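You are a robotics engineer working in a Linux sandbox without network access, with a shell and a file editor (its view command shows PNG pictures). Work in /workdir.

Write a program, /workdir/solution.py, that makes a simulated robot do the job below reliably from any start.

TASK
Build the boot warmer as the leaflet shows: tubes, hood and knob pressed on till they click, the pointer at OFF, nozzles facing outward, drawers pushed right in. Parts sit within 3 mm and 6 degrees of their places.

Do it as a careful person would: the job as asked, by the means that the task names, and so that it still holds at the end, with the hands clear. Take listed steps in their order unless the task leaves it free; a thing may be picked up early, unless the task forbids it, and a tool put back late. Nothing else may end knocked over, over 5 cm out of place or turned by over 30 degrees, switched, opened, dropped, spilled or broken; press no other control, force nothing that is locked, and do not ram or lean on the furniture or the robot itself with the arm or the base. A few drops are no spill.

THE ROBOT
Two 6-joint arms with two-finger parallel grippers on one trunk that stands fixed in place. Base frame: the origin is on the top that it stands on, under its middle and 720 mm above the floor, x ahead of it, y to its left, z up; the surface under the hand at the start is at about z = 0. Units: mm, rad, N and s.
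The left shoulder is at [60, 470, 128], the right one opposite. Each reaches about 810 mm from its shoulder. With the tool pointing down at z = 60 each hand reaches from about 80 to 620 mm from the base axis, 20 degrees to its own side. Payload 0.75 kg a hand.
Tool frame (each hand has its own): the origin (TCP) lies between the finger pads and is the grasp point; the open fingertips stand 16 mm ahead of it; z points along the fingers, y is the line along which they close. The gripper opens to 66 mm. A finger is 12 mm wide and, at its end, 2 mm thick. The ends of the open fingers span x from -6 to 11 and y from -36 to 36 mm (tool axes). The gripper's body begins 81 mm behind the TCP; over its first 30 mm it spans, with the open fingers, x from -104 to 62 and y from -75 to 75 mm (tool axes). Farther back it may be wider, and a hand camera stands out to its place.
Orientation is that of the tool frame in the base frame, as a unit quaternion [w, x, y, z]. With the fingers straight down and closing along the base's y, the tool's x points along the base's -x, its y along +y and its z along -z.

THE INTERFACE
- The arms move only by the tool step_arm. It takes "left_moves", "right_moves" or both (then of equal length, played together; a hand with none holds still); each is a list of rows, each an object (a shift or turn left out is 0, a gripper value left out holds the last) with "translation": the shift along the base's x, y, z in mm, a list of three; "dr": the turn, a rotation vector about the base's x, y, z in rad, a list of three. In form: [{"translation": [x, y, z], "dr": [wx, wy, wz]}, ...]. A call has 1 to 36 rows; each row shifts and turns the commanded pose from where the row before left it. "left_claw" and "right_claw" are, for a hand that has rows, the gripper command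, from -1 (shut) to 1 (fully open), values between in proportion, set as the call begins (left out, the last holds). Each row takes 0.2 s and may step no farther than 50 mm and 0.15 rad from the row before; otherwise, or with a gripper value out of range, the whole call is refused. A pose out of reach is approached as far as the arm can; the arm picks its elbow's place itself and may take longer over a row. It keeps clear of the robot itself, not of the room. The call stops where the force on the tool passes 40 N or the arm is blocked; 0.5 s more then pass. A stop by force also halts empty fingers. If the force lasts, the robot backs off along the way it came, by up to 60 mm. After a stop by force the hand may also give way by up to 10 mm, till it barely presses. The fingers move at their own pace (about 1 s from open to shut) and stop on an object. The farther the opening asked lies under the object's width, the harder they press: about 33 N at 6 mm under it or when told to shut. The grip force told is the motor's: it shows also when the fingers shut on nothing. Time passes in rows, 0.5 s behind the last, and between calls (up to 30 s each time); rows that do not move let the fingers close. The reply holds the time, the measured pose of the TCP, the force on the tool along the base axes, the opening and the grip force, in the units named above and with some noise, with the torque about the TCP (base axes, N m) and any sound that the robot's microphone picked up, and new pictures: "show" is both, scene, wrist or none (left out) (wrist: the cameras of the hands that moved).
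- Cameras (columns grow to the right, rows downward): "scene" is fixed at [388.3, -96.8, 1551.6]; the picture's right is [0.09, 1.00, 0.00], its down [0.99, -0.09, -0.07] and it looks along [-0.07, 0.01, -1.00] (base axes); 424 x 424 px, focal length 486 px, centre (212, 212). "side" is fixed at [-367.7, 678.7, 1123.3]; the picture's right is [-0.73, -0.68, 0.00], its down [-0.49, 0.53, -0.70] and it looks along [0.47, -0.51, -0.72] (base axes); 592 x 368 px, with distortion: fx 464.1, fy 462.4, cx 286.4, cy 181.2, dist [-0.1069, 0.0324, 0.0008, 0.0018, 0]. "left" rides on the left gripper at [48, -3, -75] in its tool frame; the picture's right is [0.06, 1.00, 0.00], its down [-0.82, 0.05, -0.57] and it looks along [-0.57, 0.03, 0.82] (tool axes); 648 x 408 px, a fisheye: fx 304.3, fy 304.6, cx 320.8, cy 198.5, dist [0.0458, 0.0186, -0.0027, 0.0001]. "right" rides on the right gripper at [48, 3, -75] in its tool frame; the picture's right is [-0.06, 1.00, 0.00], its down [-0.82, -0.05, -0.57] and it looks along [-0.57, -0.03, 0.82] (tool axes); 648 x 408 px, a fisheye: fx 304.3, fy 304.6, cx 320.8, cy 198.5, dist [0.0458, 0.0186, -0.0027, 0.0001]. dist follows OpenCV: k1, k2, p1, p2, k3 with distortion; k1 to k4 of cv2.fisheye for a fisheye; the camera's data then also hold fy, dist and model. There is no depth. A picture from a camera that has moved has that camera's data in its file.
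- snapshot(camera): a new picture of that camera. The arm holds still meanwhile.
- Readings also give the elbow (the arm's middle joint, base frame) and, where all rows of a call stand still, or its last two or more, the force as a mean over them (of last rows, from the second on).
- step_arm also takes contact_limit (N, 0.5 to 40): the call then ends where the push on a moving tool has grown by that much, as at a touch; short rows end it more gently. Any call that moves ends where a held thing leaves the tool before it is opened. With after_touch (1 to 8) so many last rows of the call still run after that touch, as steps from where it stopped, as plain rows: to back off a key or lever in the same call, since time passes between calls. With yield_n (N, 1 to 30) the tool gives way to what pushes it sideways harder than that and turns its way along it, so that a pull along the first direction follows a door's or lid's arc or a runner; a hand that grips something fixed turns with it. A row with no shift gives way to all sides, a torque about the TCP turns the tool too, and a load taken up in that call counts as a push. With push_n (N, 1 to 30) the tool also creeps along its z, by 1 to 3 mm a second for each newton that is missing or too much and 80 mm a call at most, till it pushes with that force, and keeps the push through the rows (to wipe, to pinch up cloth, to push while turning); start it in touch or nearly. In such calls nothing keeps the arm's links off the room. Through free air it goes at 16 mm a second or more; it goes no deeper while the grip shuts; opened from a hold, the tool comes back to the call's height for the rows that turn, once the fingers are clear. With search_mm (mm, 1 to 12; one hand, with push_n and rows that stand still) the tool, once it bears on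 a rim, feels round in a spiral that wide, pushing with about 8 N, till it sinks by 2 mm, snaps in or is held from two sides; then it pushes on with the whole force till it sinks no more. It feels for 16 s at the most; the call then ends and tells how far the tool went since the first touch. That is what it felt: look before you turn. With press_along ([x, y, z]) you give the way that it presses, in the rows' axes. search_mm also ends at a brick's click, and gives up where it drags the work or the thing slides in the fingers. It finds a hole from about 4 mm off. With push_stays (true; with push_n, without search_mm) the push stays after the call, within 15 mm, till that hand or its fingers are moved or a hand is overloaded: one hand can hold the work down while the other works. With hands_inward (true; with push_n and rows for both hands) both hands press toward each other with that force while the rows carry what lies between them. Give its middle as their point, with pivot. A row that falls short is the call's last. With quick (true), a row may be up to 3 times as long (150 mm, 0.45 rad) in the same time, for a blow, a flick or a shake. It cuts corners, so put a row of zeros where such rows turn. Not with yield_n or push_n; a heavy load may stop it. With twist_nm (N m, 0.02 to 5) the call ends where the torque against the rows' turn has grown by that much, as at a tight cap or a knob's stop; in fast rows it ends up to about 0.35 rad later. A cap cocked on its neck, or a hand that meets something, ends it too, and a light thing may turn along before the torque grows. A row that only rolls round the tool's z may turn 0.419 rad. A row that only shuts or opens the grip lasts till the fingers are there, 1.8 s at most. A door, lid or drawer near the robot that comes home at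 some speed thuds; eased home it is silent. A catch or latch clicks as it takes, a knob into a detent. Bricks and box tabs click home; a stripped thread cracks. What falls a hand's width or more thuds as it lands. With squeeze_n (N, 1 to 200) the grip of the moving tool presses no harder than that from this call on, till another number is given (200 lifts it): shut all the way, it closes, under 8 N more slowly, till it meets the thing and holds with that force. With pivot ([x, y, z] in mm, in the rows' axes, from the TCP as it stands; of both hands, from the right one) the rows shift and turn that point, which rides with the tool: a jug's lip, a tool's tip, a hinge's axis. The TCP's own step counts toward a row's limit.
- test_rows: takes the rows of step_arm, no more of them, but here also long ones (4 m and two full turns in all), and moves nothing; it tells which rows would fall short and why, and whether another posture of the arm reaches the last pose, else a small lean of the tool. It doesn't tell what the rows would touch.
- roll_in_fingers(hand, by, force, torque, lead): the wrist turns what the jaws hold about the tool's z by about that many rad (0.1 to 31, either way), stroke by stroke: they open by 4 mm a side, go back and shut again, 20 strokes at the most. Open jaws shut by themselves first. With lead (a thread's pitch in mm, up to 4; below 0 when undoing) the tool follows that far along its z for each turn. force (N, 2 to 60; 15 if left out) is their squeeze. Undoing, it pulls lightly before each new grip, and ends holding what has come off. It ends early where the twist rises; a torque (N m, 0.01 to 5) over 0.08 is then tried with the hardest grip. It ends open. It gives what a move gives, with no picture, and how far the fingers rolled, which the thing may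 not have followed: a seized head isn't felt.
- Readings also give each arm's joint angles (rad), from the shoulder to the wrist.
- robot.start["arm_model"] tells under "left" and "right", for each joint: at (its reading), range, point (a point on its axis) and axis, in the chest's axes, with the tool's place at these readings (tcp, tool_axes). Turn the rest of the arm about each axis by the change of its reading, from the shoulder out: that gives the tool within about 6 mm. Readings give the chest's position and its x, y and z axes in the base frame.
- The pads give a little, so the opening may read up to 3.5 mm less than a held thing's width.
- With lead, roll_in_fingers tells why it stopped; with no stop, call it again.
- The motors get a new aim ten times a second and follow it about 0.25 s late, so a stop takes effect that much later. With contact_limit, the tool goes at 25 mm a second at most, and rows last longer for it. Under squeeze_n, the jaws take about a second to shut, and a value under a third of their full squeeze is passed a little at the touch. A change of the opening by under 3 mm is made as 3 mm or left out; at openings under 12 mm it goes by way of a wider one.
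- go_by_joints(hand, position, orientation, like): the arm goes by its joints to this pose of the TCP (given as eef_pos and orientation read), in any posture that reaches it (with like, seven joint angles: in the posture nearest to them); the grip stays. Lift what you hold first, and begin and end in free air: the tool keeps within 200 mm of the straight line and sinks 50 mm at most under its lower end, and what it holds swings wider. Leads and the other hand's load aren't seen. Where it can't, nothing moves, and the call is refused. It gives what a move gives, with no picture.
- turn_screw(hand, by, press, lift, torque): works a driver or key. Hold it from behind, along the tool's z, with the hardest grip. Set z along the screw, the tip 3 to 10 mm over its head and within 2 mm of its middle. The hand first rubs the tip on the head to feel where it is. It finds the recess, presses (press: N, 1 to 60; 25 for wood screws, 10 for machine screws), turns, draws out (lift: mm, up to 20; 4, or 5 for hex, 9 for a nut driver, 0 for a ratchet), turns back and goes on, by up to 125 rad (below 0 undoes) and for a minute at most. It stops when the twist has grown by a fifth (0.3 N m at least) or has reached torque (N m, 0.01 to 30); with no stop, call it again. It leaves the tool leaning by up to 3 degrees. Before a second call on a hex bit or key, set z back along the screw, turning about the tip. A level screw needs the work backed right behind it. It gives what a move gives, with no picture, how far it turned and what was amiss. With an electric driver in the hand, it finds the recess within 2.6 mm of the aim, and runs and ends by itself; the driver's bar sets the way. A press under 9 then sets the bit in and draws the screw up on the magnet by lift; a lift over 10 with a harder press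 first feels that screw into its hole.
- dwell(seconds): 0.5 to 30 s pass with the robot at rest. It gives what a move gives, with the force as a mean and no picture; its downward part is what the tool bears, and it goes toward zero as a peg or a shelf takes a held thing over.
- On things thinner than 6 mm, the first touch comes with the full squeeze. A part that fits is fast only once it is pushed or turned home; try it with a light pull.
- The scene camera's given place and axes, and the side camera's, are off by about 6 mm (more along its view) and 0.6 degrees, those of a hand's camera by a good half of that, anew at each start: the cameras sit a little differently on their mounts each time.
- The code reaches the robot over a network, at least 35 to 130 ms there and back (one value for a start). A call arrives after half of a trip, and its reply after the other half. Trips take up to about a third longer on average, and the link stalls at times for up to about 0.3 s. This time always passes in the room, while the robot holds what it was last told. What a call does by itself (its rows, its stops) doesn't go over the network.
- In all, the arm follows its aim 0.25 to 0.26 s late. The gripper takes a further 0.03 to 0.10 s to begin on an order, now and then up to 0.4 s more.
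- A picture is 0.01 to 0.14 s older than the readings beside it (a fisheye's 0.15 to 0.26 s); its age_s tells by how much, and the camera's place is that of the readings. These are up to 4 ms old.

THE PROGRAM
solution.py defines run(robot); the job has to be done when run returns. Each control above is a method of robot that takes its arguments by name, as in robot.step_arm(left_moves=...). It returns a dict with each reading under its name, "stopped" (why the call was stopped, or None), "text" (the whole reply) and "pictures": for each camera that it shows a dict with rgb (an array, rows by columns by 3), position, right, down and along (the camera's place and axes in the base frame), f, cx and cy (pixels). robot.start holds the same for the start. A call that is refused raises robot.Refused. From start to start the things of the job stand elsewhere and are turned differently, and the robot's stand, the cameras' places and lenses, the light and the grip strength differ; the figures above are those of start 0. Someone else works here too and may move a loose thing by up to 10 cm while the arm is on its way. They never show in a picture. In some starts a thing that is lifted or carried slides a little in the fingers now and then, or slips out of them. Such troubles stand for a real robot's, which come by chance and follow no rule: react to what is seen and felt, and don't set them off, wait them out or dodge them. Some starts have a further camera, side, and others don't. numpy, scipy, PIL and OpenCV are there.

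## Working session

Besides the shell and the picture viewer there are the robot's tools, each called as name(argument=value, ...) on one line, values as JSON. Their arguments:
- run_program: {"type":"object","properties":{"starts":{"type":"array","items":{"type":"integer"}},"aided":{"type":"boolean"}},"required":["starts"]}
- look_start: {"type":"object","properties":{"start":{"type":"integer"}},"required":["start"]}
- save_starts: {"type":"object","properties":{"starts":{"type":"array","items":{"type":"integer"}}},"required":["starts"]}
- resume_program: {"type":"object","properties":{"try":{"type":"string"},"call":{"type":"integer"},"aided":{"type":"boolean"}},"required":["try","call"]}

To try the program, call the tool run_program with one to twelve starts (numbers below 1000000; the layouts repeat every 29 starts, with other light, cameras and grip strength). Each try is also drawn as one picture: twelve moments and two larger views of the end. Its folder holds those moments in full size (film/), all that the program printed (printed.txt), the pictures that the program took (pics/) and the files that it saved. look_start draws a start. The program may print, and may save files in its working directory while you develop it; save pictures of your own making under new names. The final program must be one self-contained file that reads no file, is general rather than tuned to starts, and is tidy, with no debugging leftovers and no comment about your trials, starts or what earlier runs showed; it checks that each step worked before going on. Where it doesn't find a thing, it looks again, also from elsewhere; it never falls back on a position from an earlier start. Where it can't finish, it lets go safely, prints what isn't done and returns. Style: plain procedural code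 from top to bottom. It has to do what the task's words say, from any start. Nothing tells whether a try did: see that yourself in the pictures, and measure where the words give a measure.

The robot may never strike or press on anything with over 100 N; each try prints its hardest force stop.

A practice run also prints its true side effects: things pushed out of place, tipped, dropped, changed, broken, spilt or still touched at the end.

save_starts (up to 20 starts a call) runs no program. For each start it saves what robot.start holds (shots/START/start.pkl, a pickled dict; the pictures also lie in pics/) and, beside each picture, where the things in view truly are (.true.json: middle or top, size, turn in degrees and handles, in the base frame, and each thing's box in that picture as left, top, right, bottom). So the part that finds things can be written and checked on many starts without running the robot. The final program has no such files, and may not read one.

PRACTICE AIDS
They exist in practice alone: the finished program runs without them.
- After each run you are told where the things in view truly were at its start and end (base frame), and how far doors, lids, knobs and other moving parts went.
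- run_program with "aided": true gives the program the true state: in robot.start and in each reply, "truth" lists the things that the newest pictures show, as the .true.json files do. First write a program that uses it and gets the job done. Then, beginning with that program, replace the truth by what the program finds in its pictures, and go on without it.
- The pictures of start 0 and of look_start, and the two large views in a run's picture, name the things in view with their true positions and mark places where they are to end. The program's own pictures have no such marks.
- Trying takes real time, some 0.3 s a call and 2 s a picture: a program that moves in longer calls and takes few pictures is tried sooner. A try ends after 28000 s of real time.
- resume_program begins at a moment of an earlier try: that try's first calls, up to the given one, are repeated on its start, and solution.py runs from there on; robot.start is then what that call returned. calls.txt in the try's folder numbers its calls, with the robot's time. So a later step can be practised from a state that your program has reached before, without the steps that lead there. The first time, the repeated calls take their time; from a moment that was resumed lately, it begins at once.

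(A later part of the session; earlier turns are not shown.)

View /workdir/tmp/c.png

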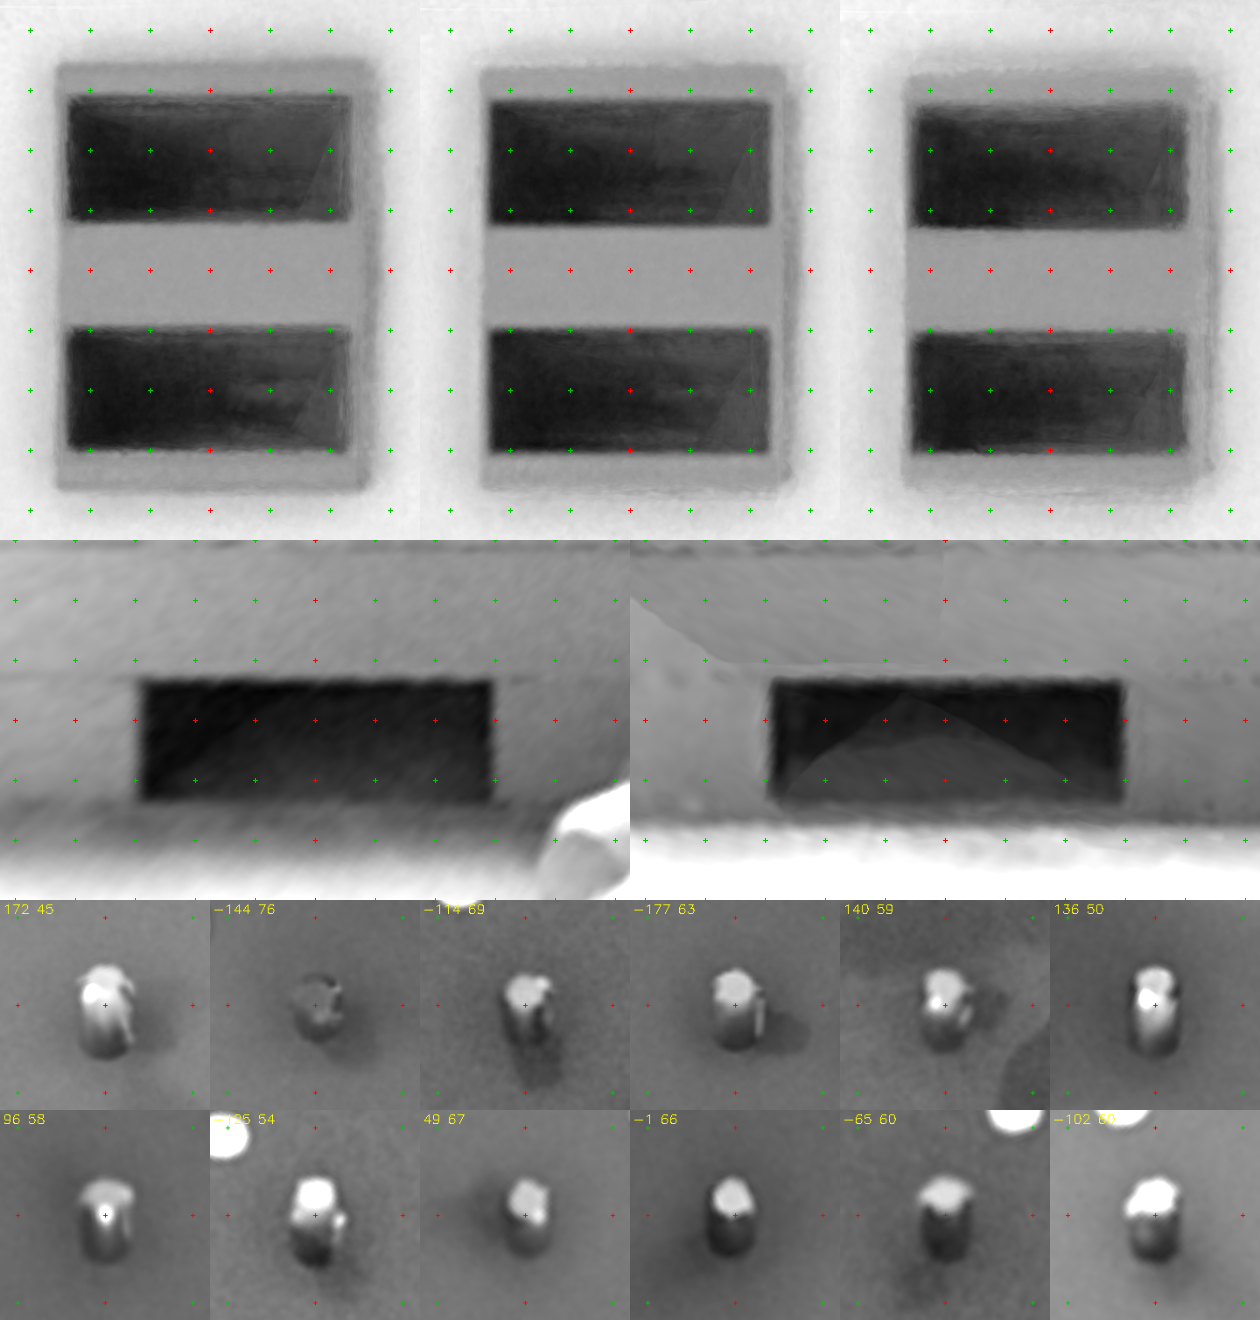

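```bash
cd /workdir; ls; ls src dev tmp runs; cat src/10_geom.py; cat src/20_mesh.py
```

```text
dev
pics
runs
shots
solution.py
src
start0
tmp
dev:
ba1.py
ba2.py
ba3.py
cal24.py
dims.py
e1.py
e2.py
e3.py
fitdims.py
fitfix.py
fitparts.py
kin.py
km1.py
km2.py
vis0.py

runs:
003_start5
004_start5
005_start24
005_start6
006_start24

src:
10_geom.py
20_mesh.py
30_vision.py

tmp:
T.pkl
V.pkl
V2.pkl
V3.pkl
a.png
am.py
b.png
c.png
cal.pkl
grid.py
log.pkl
m0.png
m10.png
m20.png
mock.py
mont.py
o1.py
pf.pkl
tr.py
up.py
"""Builds the boot warmer with two arms and their hand cameras.

All places are kept in the frame of the work board: its origin lies on the table under the middle of
the base, x points away from the robot and y to the left. Each arm is first calibrated against that
frame. Parts are found and measured by fitting their shapes to the edges in the pictures.
Units are mm, rad, N and s; a pose is a 4 x 4 matrix.
"""
from types import SimpleNamespace as Record

import cv2
import numpy as np
from scipy.ndimage import distance_transform_edt
from scipy.spatial import ConvexHull, cKDTree
from scipy.spatial.transform import Rotation

X, Y, Z = np.eye(3)
DEG = np.pi / 180
SIDE = {"left": 1, "right": -1}
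OTHER = {"left": "right", "right": "left"}


# ---------------------------------------------------------------- poses

def rot(vector):
    return cv2.Rodrigues(np.array(vector, float))[0]


def rotvec(R):
    return Rotation.from_matrix(R).as_rotvec()


def norm(v):
    return np.sqrt((np.asarray(v, float) ** 2).sum(-1))


def unit(v):
    return v / (norm(v)[..., None] + 1e-12)


def pose(place=(0, 0, 0), turn=(0, 0, 0)):
    T = np.eye(4)
    T[:3, :3] = rot(turn)
    T[:3, 3] = place
    return T


def frame(place, z, y):
    """The pose whose z axis is z and whose y axis lies nearest to y."""
    z = unit(z)
    y = unit(y - z * (z @ y))
    T = pose(place)
    T[:3, :3] = np.column_stack([np.cross(y, z), y, z])
    return T


def invert(T):
    back = np.eye(4)
    back[:3, :3] = T[:3, :3].T
    back[:3, 3] = -T[:3, :3].T @ T[:3, 3]
    return back


def apply(T, points):
    return np.asarray(points) @ T[:3, :3].T + T[:3, 3]


def twist(six):
    return pose(six[3:], six[:3])


def untwist(T):
    return np.r_[rotvec(T[:3, :3]), T[:3, 3]]


def angle(a, b):
    return np.arccos(np.clip(unit(a) @ unit(b), -1, 1))


def grid(*axes):
    return np.stack(np.meshgrid(*axes, indexing="ij"), -1).reshape(-1, len(axes))


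# ---------------------------------------------------------------- the arms

UPPER_ARM, ELBOW_SET, FOREARM, HAND = 300.0, 59.55, 300.0, 199.8
JOINT_LOW = np.array([-3.05, -1.81, 0.035, -3.05, -1.83, -3.05])
JOINT_HIGH = np.array([3.05, 1.22, 3.10, 3.05, 2.19, 3.05])


def about_z(a):
    c, s = np.cos(a), np.sin(a)
    return np.array([[c, -s, 0], [s, c, 0], [0, 0, 1]])


def about_y(a):
    c, s = np.cos(a), np.sin(a)
    return np.array([[c, 0, s], [0, 1, 0], [-s, 0, c]])


def links(q):
    """Elbow, wrist and tool pose for the joint angles q, seen from the shoulder."""
    R = about_z(q[0]) @ about_y(q[1])
    elbow = R @ [ELBOW_SET, 0, UPPER_ARM]
    R = R @ about_y(q[2])
    wrist = elbow + FOREARM * R[:, 2]
    T = np.eye(4)
    T[:3, :3] = R @ about_z(q[3]) @ about_y(q[4]) @ about_z(q[5])
    T[:3, 3] = wrist + HAND * T[:3, 2]
    return elbow, wrist, T


def joints_for(T, flip=False):
    """Joint angles for a tool pose seen from the shoulder, or None. flip bends the wrist backward."""
    wrist = T[:3, 3] - HAND * T[:3, 2]
    out = np.hypot(wrist[0], wrist[1])
    upper, bend = np.hypot(ELBOW_SET, UPPER_ARM), np.arctan2(ELBOW_SET, UPPER_ARM)
    c = (out ** 2 + wrist[2] ** 2 - upper ** 2 - FOREARM ** 2) / (2 * upper * FOREARM)
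    if abs(c) > 1:
        return None
    waist, elbow = np.arctan2(wrist[1], wrist[0]), np.arccos(c) + bend
    shoulder = np.arctan2(out, wrist[2]) - np.arctan2(FOREARM * np.sqrt(1 - c * c), upper + FOREARM * c) - bend
    M = (about_z(waist) @ about_y(shoulder + elbow)).T @ T[:3, :3]
    s = -1 if flip else 1
    q = np.array([waist, shoulder, elbow, np.arctan2(s * M[1, 2], s * M[0, 2]),
                  s * np.arccos(np.clip(M[2, 2], -1, 1)), np.arctan2(s * M[2, 1], -s * M[2, 0])])
    return q if (q > JOINT_LOW).all() and (q < JOINT_HIGH).all() else None


def shoulder_of(hand):
    return pose([60, 470 * SIDE[hand], 128])


def read_tool(reply, hand):
    w, x, y, z = reply[hand + "_orientation"]
    return pose(reply[hand + "_eef_pos"], Rotation.from_quat([x, y, z, w]).as_rotvec())


def read_joints(reply, hand):
    """The six joint angles, signed alike for both arms and refined by the finer reading of the tool's place."""
    q = np.array(reply[hand + "_joint angles"])[[0, 1, 3, 4, 5, 6]]
    q[[0, 3, 5]] *= -SIDE[hand]
    miss = np.array(reply[hand + "_eef_pos"]) - (shoulder_of(hand) @ links(q)[2])[:3, 3]
    slopes = np.array([links(q + step)[2][:3, 3] - links(q)[2][:3, 3] for step in np.eye(6) * 1e-3]).T
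    return q + 1e-3 * slopes.T @ np.linalg.solve(slopes @ slopes.T + 0.01 * np.eye(3), miss)


# ---------------------------------------------------------------- shapes

def circle(radius, z, at=(0, 0), n=24):
    a = np.arange(n) * 2 * np.pi / n
    radius = radius * (1 + 3.3 / n ** 2)
    return np.column_stack([at[0] + radius * np.cos(a), at[1] + radius * np.sin(a), np.full(n, float(z))])


def rectangle(half_x, half_y, z, at=(0, 0), corner=0):
    points = []
    for k, (i, j) in enumerate([(1, 1), (-1, 1), (-1, -1), (1, -1)]):
        for a in (k + np.linspace(0, 1, 5 if corner else 1)) * np.pi / 2:
            points.append([at[0] + i * (half_x - corner) + corner * np.cos(a),
                           at[1] + j * (half_y - corner) + corner * np.sin(a), z])
    return np.array(points, float)


def loft(rings, paints, T=np.eye(4)):
    """A skin over anticlockwise rings, closed at both ends; paints is one name, or one for each band and cap."""
    ends = [np.tile(ring.mean(0), (len(ring), 1)) for ring in (rings[0], rings[-1])]
    rings = apply(T, np.array([ends[0], *rings, ends[1]]))
    return rings, [paints] * (len(rings) - 1) if isinstance(paints, str) else paints


def lathe(profile, paints, at=(0, 0), n=24):
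    return loft([circle(radius, z, at, n) for radius, z in profile], paints)


def block(low, high, paint):
    half, at = (np.array(high) - low) / 2, (np.array(high) + low) / 2
    return loft([rectangle(half[0], half[1], z, at) for z in (low[2], high[2])], paint)


def patch(rings, paints, T=np.eye(4)):
    """A flat print on a surface: its outlines from the outside in, and the paints around and within them."""
    middle = rings[0].mean(0)
    rim = middle + (rings[0] - middle) * 1.01
    return apply(T, np.array([rim, *rings, np.tile(middle, (len(rim), 1))])), paints


def shape(*skins):
    """Joins skins into faces with normals and paints, and the edges between the faces."""
    quads, paints, ends, sides = [], [], [], []
    for rings, names in skins:
        n, first = rings.shape[1], len(quads)
        for k, name in enumerate(names):
            for i in range(n):
                j, face = (i + 1) % n, first + k * n + i
                quads.append([rings[k, i], rings[k, j], rings[k + 1, j], rings[k + 1, i]])
                paints.append(name)
                ends.append([rings[k, j], rings[k + 1, j]])
                sides.append([face, first + k * n + j])
                if k:
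                    ends.append([rings[k, i], rings[k, j]])
                    sides.append([face, face - n])
    quads, paints, sides = np.array(quads), np.array(paints), np.array(sides)
    normals = unit(np.cross(quads[:, 2] - quads[:, 0], quads[:, 3] - quads[:, 1]))
    sharp = (normals[sides[:, 0]] * normals[sides[:, 1]]).sum(1) < 0.75
    return Record(quads=quads, normals=normals, middles=quads.mean(1), paints=paints, ends=np.array(ends),
                  sides=sides, sharp=sharp, printed=paints[sides[:, 0]] != paints[sides[:, 1]])


def scatter(model, spacing):
    """Points about spacing apart on a shape's faces, and the face of each."""
    points, faces = [], []
    for face, (a, b, c, d) in enumerate(model.quads):
        counts = [int(max(norm(b - a), norm(c - d)) * 2 / spacing) + 2, int(max(norm(d - a), norm(c - b)) * 2 / spacing) + 2]
        u, v = grid(*[np.linspace(0, 1, count) for count in counts]).T[..., None]
        points.append((a * (1 - u) + b * u) * (1 - v) + (d * (1 - u) + c * u) * v)
        faces += [face] * len(u)
    points = np.vstack(points)
    keep = np.unique(np.round(points / spacing), axis=0, return_index=True)[1]
    return points[keep], np.array(faces)[keep]


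def hidden(model, eye, points, margin=1.0):
    """Which points the shape covers as seen from eye; all in the shape's frame."""
    height = ((model.middles - eye) * model.normals).sum(1)
    front = height < -1e-6
    corners, lines = model.quads[front] - eye, points - eye
    walls = np.cross(corners, np.roll(corners, -1, 1)).transpose(1, 2, 0)
    through = (lines @ walls[0] <= 1e-6) & (lines @ walls[1] <= 1e-6)
    through &= (lines @ walls[2] <= 1e-6) & (lines @ walls[3] <= 1e-6)
    i, j = np.nonzero(through)
    share = height[front][j] / np.minimum((lines[i] * model.normals[front][j]).sum(1), -1e-9)
    covered = np.zeros(len(points), bool)
    covered[i[(1 - share) * norm(lines[i]) > margin]] = True
    return covered
```

```bash
cd /workdir; cat src/30_vision.py; cat dev/dims.py
```

```text
# ---------------------------------------------------------------- pictures

BRIGHTNESS = {"black": 0, "dark": 1, "orange": 2, "red": 2, "blue": 2, "ring": 3, "wood": 3, "grey": 4, "white": 5}


def project(lens, points):
    """Pixels of points that are given in the camera's frame."""
    out = np.hypot(points[..., 0], points[..., 1]) + 1e-9
    if lens.get("model") == "fisheye":
        a, k = np.arctan2(out, points[..., 2]), lens["dist"]
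        b = a * a
        scale = a * (1 + b * (k[0] + b * (k[1] + b * (k[2] + b * k[3])))) / out
    else:
        scale = 1 / np.maximum(points[..., 2], 1e-3)
    return np.stack([lens["cx"] + lens["f"] * scale * points[..., 0],
                     lens["cy"] + lens.get("fy", lens["f"]) * scale * points[..., 1]], -1)


def rays(lens, pixels):
    """Directions, in a hand camera's frame, in which it sees these pixels."""
    x, y = (pixels[..., 0] - lens["cx"]) / lens["f"], (pixels[..., 1] - lens["cy"]) / lens["fy"]
    out, a = np.hypot(x, y) + 1e-12, np.linspace(0, 1.6, 800)
    a = np.interp(out, a * np.polyval([*lens["dist"][::-1], 1], a * a), a)
    return np.stack([np.sin(a) * x / out, np.sin(a) * y / out, np.cos(a)], -1)


def sample(image, pixels):
    flat = pixels.reshape(-1, 2).astype(np.float32)
    padded = np.vstack([flat, np.zeros((1000 - len(flat) % 1000, 2), np.float32)]).reshape(-1, 1000, 2)
    values = cv2.remap(image, padded, None, cv2.INTER_LINEAR, borderMode=cv2.BORDER_REPLICATE)
    return values.reshape(-1, *image.shape[2:])[:len(flat)].reshape(pixels.shape[:-1] + image.shape[2:])


def ramp(value, low, high):
    return np.clip((value - low) / (high - low), 0, 1)


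def given_camera(picture):
    return frame(picture["position"], np.array(picture["along"]), np.array(picture["down"]))


def in_picture(view, pixels, margin=3):
    rows, columns = view.colour.shape[:2]
    inside = (pixels > margin).all(-1) & (pixels < [columns - 1 - margin, rows - 1 - margin]).all(-1)
    return inside & (norm(pixels - [view.lens["cx"], view.lens["cy"]]) < 350)


def make_view(picture, camera):
    """A picture scaled to its white, with a map for each paint of how well the pixels match it."""
    rgb = picture["rgb"].astype(np.float32)
    few = rgb[::4, ::4].reshape(-1, 3) + 1
    plain = few[(few.max(1) < 1.32 * few.min(1)) & (few.max(1) < 250) & (few.mean(1) > 0.7 * np.percentile(few.mean(1), 90))]
    cast = np.median(plain / plain.mean(1, keepdims=True), 0) if len(plain) > 200 else np.ones(3)
    colour = (rgb / cast / np.clip(np.percentile(few.max(1), 90), 110, 235)).astype(np.float32)
    red, green, blue = cv2.split(cv2.GaussianBlur(colour, (0, 0), 0.7) + 0.02)
    top, low = np.maximum(np.maximum(red, green), blue), np.minimum(np.minimum(red, green), blue)
    plain = ramp(top - low - 0.2 * top, 0.08, 0.0)
    warm = ramp(green / red, 0.72, 0.6) * ramp(blue / red, 0.62, 0.5) * ramp(red, 0.12, 0.2)
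    maps = {"orange": warm * ramp((green - blue) / (red - blue + 1e-3), 0.08, 0.16),
            "red": warm * ramp((green - blue) / (red - blue + 1e-3), 0.18, 0.1),
            "blue": ramp(blue - 1.2 * red, 0.02, 0.09),
            "dark": ramp(top, 0.56, 0.4) * plain,
            "black": ramp(top, 0.7, 0.45) * plain,
            "wood": ramp(blue / red, 0.9, 0.82) * ramp(green / red, 0.62, 0.72) * ramp(top, 0.15, 0.25),
            "ring": ramp(top, 0.15, 0.25) * plain,
            "grey": ramp(top, 0.2, 0.35) * ramp(low / top, 0.68, 0.8),
            "white": ramp(top, 0.3, 0.45) * ramp(low / top, 0.62, 0.76)}
    lens = {key: picture[key] for key in ("f", "fy", "cx", "cy", "dist", "model") if key in picture}
    return Record(colour=colour, maps=maps, lens=lens, camera=camera, covers=[])


def outline(model, T, view, spacing, covers=()):
    """Points along the edges of a shape at pose T that show in the view, spacing pixels apart."""
    to_camera = invert(view.camera) @ T
    eye = invert(to_camera)[:3, 3]
    front = (((eye - model.middles) * model.normals).sum(1) > 0)[model.sides]
    rim = front[:, 0] != front[:, 1]
    edges = np.flatnonzero(rim | (model.sharp | model.printed) & front[:, 0])
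    a, b = unit(model.ends[edges, 0] - eye), unit(model.ends[edges, 1] - eye)
    run = np.r_[0, np.cumsum(norm(a - b))] * view.lens["f"]
    at = np.interp(np.arange(spacing / 2, run[-1], spacing), run, np.arange(len(run)))
    edges, share = edges[np.minimum(at.astype(int), len(edges) - 1)], at % 1
    along = model.ends[edges, 1] - model.ends[edges, 0]
    points = model.ends[edges, 0] + share[:, None] * along
    rim, sides = rim[edges], model.sides[edges]
    inner, outer = np.where(front[edges, :1], sides, sides[:, ::-1]).T
    away = np.where(rim[:, None], model.normals[inner] + model.normals[outer], points - model.middles[inner])
    along = unit(np.where((rim & ~model.sharp[edges])[:, None], np.cross(away, points - eye), along))
    across = unit(np.cross(along, points - eye))
    across *= np.sign((across * away).sum(1))[:, None]
    pixels = project(view.lens, apply(to_camera, points))
    tangent = unit(project(view.lens, apply(to_camera, points + 0.1 * along)) - pixels)
    normal = tangent[:, ::-1] * [1, -1]
    normal *= np.sign(((project(view.lens, apply(to_camera, points + 0.1 * across)) - pixels) * normal).sum(1))[:, None]
    shown = in_picture(view, pixels) & (apply(to_camera, points)[:, 2] > 10)
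    shown &= rim | (np.abs(model.normals[inner] * unit(points - eye)).sum(1) > 0.1)
    beside = across * (norm(points - eye) / view.lens["f"])[:, None]
    shown[shown] = ~hidden(model, eye, (points + 0.3 * beside * rim[:, None])[shown], 1.5)
    for cover, place in [*view.covers, *covers]:
        to_cover = invert(place) @ T
        probes = apply(to_cover, np.vstack([(points + 3 * beside)[shown], (points - 3 * beside)[shown]]))
        shown[shown] = ~hidden(cover, apply(to_cover, eye), probes, 2.5).reshape(2, -1).any(0)
    found = dict(points=points, pixels=pixels, normal=normal, tangent=tangent, rim=rim, edges=edges, share=share,
                 inner=model.paints[inner], outer=np.where(rim, "", model.paints[outer]))
    return Record(**{key: value[shown] for key, value in found.items()})


def find_edges(view, line, reach):
    """For each outline point: how far out along its normal the matching edge lies, and how clear that edge is."""
    steps = np.arange(-reach - 2.5, reach + 2.6, 0.5)
    pixels = line.pixels[:, None] + steps[:, None] * line.normal[:, None]
    colour = sum(sample(view.colour, pixels + side * line.tangent[:, None]) for side in (-1, 0, 1)) / 3
    colour = colour ** 1.5
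    change = colour[:, 6:-2] - colour[:, 2:-6] + 2 * (colour[:, 5:-3] - colour[:, 3:-5])
    strength = norm(change) / 3.5
    level = np.maximum(colour[:, 8:], colour[:, :-8]).max(2) + 0.08
    score = strength / (strength + 0.12 * level)
    for inner, outer in set(zip(line.inner, line.outer)):
        rows = (line.inner == inner) & (line.outer == outer)
        match = sample(view.maps[inner], pixels[rows])
        score[rows] *= 0.15 + 0.85 * match[:, :-8]
        if not outer:
            score[rows] *= 1 - (0.2 if inner in ("white", "grey", "wood") else 0.5) * match[:, 8:]
            if inner == "dark":
                score[rows] *= np.where(change[rows].sum(2) > 0, 1, 0.3)
        elif outer == inner:
            score[rows] *= 0.7 * match[:, 8:]
        else:
            score[rows] *= change[rows].sum(2) * (BRIGHTNESS[outer] - BRIGHTNESS[inner]) > 0
    steps = steps[5:-5]
    low, middle, high = strength[:, :-2], strength[:, 1:-1], strength[:, 2:]
    score = score[:, 1:-1] * (middle >= low) * (middle > high) * in_picture(view, pixels[:, 5:-5], 1)
    best = np.arange(len(score)), (score * np.exp(-0.4 * (steps / reach) ** 2)).argmax(1)
    fine = 0.25 * (low[best] - high[best]) / np.minimum(low[best] - 2 * middle[best] + high[best], -1e-9)
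    return steps[best[1]] + np.clip(fine, -0.25, 0.25), ramp(score[best], 0.1, 0.5)


def fit(model, T, views, spread, reaches=(6, 4, 2.5, 1.5), pivot=None, covers=(), spacing=3):
    """Moves a shape from pose T onto the edges in the views.

    spread tells how far it may turn about and shift along the axes of pivot, which is T unless given.
    The result holds the pose, the share of the edges that were met, and how firmly they hold the pose.
    """
    pivot = T if pivot is None else pivot
    local, moved, prior = invert(pivot) @ T, np.zeros(6), np.diag(1 / np.square(spread))
    firmness, met, count = np.zeros((6, 6)), 0.0, 0
    for reach in reaches:
        points, planes, heights, weights, rims = [], [], [], [], []
        for view in views:
            line = outline(model, pivot @ twist(moved) @ local, view, spacing, covers)
            if not len(line.points):
                continue
            offset, clear = find_edges(view, line, reach)
            edge = line.pixels + offset[:, None] * line.normal
            camera = invert(pivot) @ view.camera
            ray = rays(view.lens, edge)
            plane = unit(np.cross(ray, rays(view.lens, edge + line.tangent))) @ camera[:3, :3].T
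            plane *= view.lens["f"] / norm(apply(twist(moved) @ local, line.points) - camera[:3, 3])[:, None]
            points.append(apply(local, line.points))
            planes.append(plane)
            heights.append(plane @ camera[:3, 3])
            weights.append(clear)
            rims.append(line.outer != line.inner)
        if not points:
            break
        points, planes, heights, weights, rims = map(np.concatenate, (points, planes, heights, weights, rims))
        for scale in np.array([0.7, 0.4, 0.25, 0.2]) * reach + 0.2:
            turned = points @ rot(moved[:3]).T
            miss = ((turned + moved[3:]) * planes).sum(1) - heights
            slopes = np.hstack([np.cross(turned, planes), planes])
            weighted = slopes.T * (weights / (1 + (miss / scale) ** 2) ** 2 * spacing / 3)
            firmness = weighted @ slopes
            step = -np.linalg.solve(firmness + prior, weighted @ miss + prior @ moved)
            moved = np.r_[rotvec(rot(step[:3]) @ rot(moved[:3])), moved[3:] + step[3:]]
        count = rims.sum()
        met = (weights * np.exp(-0.5 * (miss / 0.8) ** 2))[rims].sum() / max(count, 1)
    return Record(T=pivot @ twist(moved) @ local, met=met, length=count * spacing, firmness=firmness, moved=moved)
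def m_tube(d,L):
    return shape(lathe([(d['rs']-d['ch'],-16),(d['rs'],-16+d['chz']),(d['rs'],0),(d['rf'],0),(d['rf'],d['hf']),(d['rb'],d['hf']),(d['rb'],L+d['dl']),(d['ri'],L+d['dl']),(d['ri'],L-30)],['dark']*8+['black']*2))
D_tube=dict(rs=13,ch=1.2,chz=1.5,rf=19,hf=4,rb=16,ri=13,dl=0)
def m_nozzle(d):
    rings=[circle(r,z) for r,z in[(d['rs']-d['ch'],d['z0']),(d['rs'],d['z0']+d['chz']),(d['rs'],0),(d['rc'],0),(d['rc'],d['hc'])]]
    for k,t in enumerate([0,.17,.33,.5,.67,.83,1]):
        pass
    ts=np.linspace(0,1,11)
    P=np.array([[0,0,d['hc']],[0,0,d['hc']+d['b1']],[d['ex']-d['b2']*np.sin(d['ea']/57.3),0,d['ez']-d['b2']*np.cos(d['ea']/57.3)],[d['ex'],0,d['ez']]])
    for t in ts:
        c=np.array([(1-t)**3,3*t*(1-t)**2,3*t*t*(1-t),t**3])@P; tn=np.array([(1-t)**2,2*t*(1-t),t*t])@np.diff(P,axis=0)
        w=np.array([(1-t)**3,3*t*(1-t)**2,3*t*t*(1-t),t**3])
        rings.append(apply(frame(c,tn,Y),circle(1,0)*[w@[d['r0'],d['a1'],d['a2'],d['a3']],w@[d['r0'],d['c1'],d['c2'],d['c3']],0]))
    m=rings[-1].mean(0); rings.append(m+(rings[-1]-m)*d['in']/100)
    return shape(loft(rings,['orange']*len(rings)+['black']))
D_nozzle=dict(rs=12.3,ch=1.2,z0=-16,chz=1.5,rc=16.5,hc=14,b1=18,b2=22,ex=45,ez=49,ea=72,r0=15.3,a1=15.3,a2=15,a3=11.5,c1=15.3,c2=15.3,c3=15,**{'in':85})
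def m_drawer(d):
    x0,x1=d['x0'],d['xp']; c=((x0+x1)/2,0); hx=(x1-x0)/2
    return shape(loft([rectangle(hx,d['w'],d['zb'],c),rectangle(hx,d['w'],d['h'],c),rectangle(hx-d['t'],d['w']-d['t'],d['h'],c),rectangle(hx-d['t'],d['w']-d['t'],d['zf'],c)],'blue'),
      block([x1,-d['pw'],d['pz0']],[x1+d['pt'],d['pw'],d['pz1']],'blue'),block([x1+d['pt']-.5,-d['hw'],d['hz0']],[d['x1'],d['hw'],d['hz1']],'blue'))
D_drawer=dict(x0=-49,xp=22,w=28,zb=0,h=20,t=2.5,zf=2.5,pw=33,pz0=0,pz1=26,pt=3,hw=7,hz0=4,hz1=22,x1=49)
def m_hood(d):
    return shape(loft([rectangle(d['a']-2.5,d['b']-2.5,28),rectangle(d['a']-2.5,d['b']-2.5,0),rectangle(d['a'],d['b'],0),rectangle(d['a'],d['b'],d['h'])],'grey'),
      *[patch([rectangle(d['sl'],d['sw'],d['h']+.05,(0,(k-3.5)*d['p']))],['grey','black']) for k in range(8)])
D_hood=dict(a=29,b=39,h=31,sl=20,sw=1.7,p=7.5)
def m_knob(d):
    return shape(lathe([(d['r'],0),(d['r'],d['h']-d['c']),(d['r']-d['c'],d['h'])],'red'),patch([rectangle(d['pl'],d['pw'],d['h']+.05,(d['pc'],0))],['red','white']))
D_knob=dict(r=14.7,h=18,c=1.5,pl=5.5,pw=1.3,pc=8.5)
def m_cart(d):
    return shape(loft([rectangle(d['a']-d['ta'],d['b']-d['tb'],0),rectangle(d['a'],d['b'],d['th']),rectangle(d['a'],d['b'],d['h'])],'white'),
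      *[patch([rectangle(d['wa'],d['wh'],0)],['white','black'],frame([0,s*(d['b']+.05),d['wz']],s*Y,Z)) for s in(-1,1)])
D_cart=dict(a=23,b=10,ta=.5,tb=.5,th=3,h=44,wa=19,wh=16,wz=22)
MAKE={'long':(lambda d:m_tube(d,140),D_tube,[0,0,62]),'shor':(lambda d:m_tube(d,80),D_tube,[0,0,32]),'oran':(m_nozzle,D_nozzle,[16,0,22]),'blue':(m_drawer,D_drawer,[0,0,13]),'grey':(m_hood,D_hood,[0,0,15.5]),'red ':(m_knob,D_knob,[0,0,9]),'whit':(m_cart,D_cart,[0,0,22])}
def draw(view,items,s=2,crop=None):
    im=np.clip(view.colour[...,::-1]**.8*220,0,255).astype(np.uint8); im=cv2.resize(im,None,fx=s,fy=s,interpolation=cv2.INTER_CUBIC)
    U=[]
    for m,T in items:
        l=outline(m,T,view,2); U.append(l.pixels)
        for u in l.pixels: cv2.circle(im,tuple(np.round(((u+.5)*s-.5)*16).astype(int)),12,(0,255,0),-1,cv2.LINE_AA,4)
    if crop:
        U=np.vstack(U); c=((U.min(0)+U.max(0))/2*s).astype(int) if len(U) else np.array([324,204])*s; im=cv2.copyMakeBorder(im,crop,crop,crop,crop,0)[c[1]+crop//2:c[1]+crop//2+crop,c[0]+crop//2:c[0]+crop//2+crop]
    return im
def sheet(T,cols,f):
    T=list(T)
    while len(T)%cols: T.append(T[0]*0)
    cv2.imwrite(f,np.vstack([np.hstack(T[i:i+cols]) for i in range(0,len(T),cols)]))
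```

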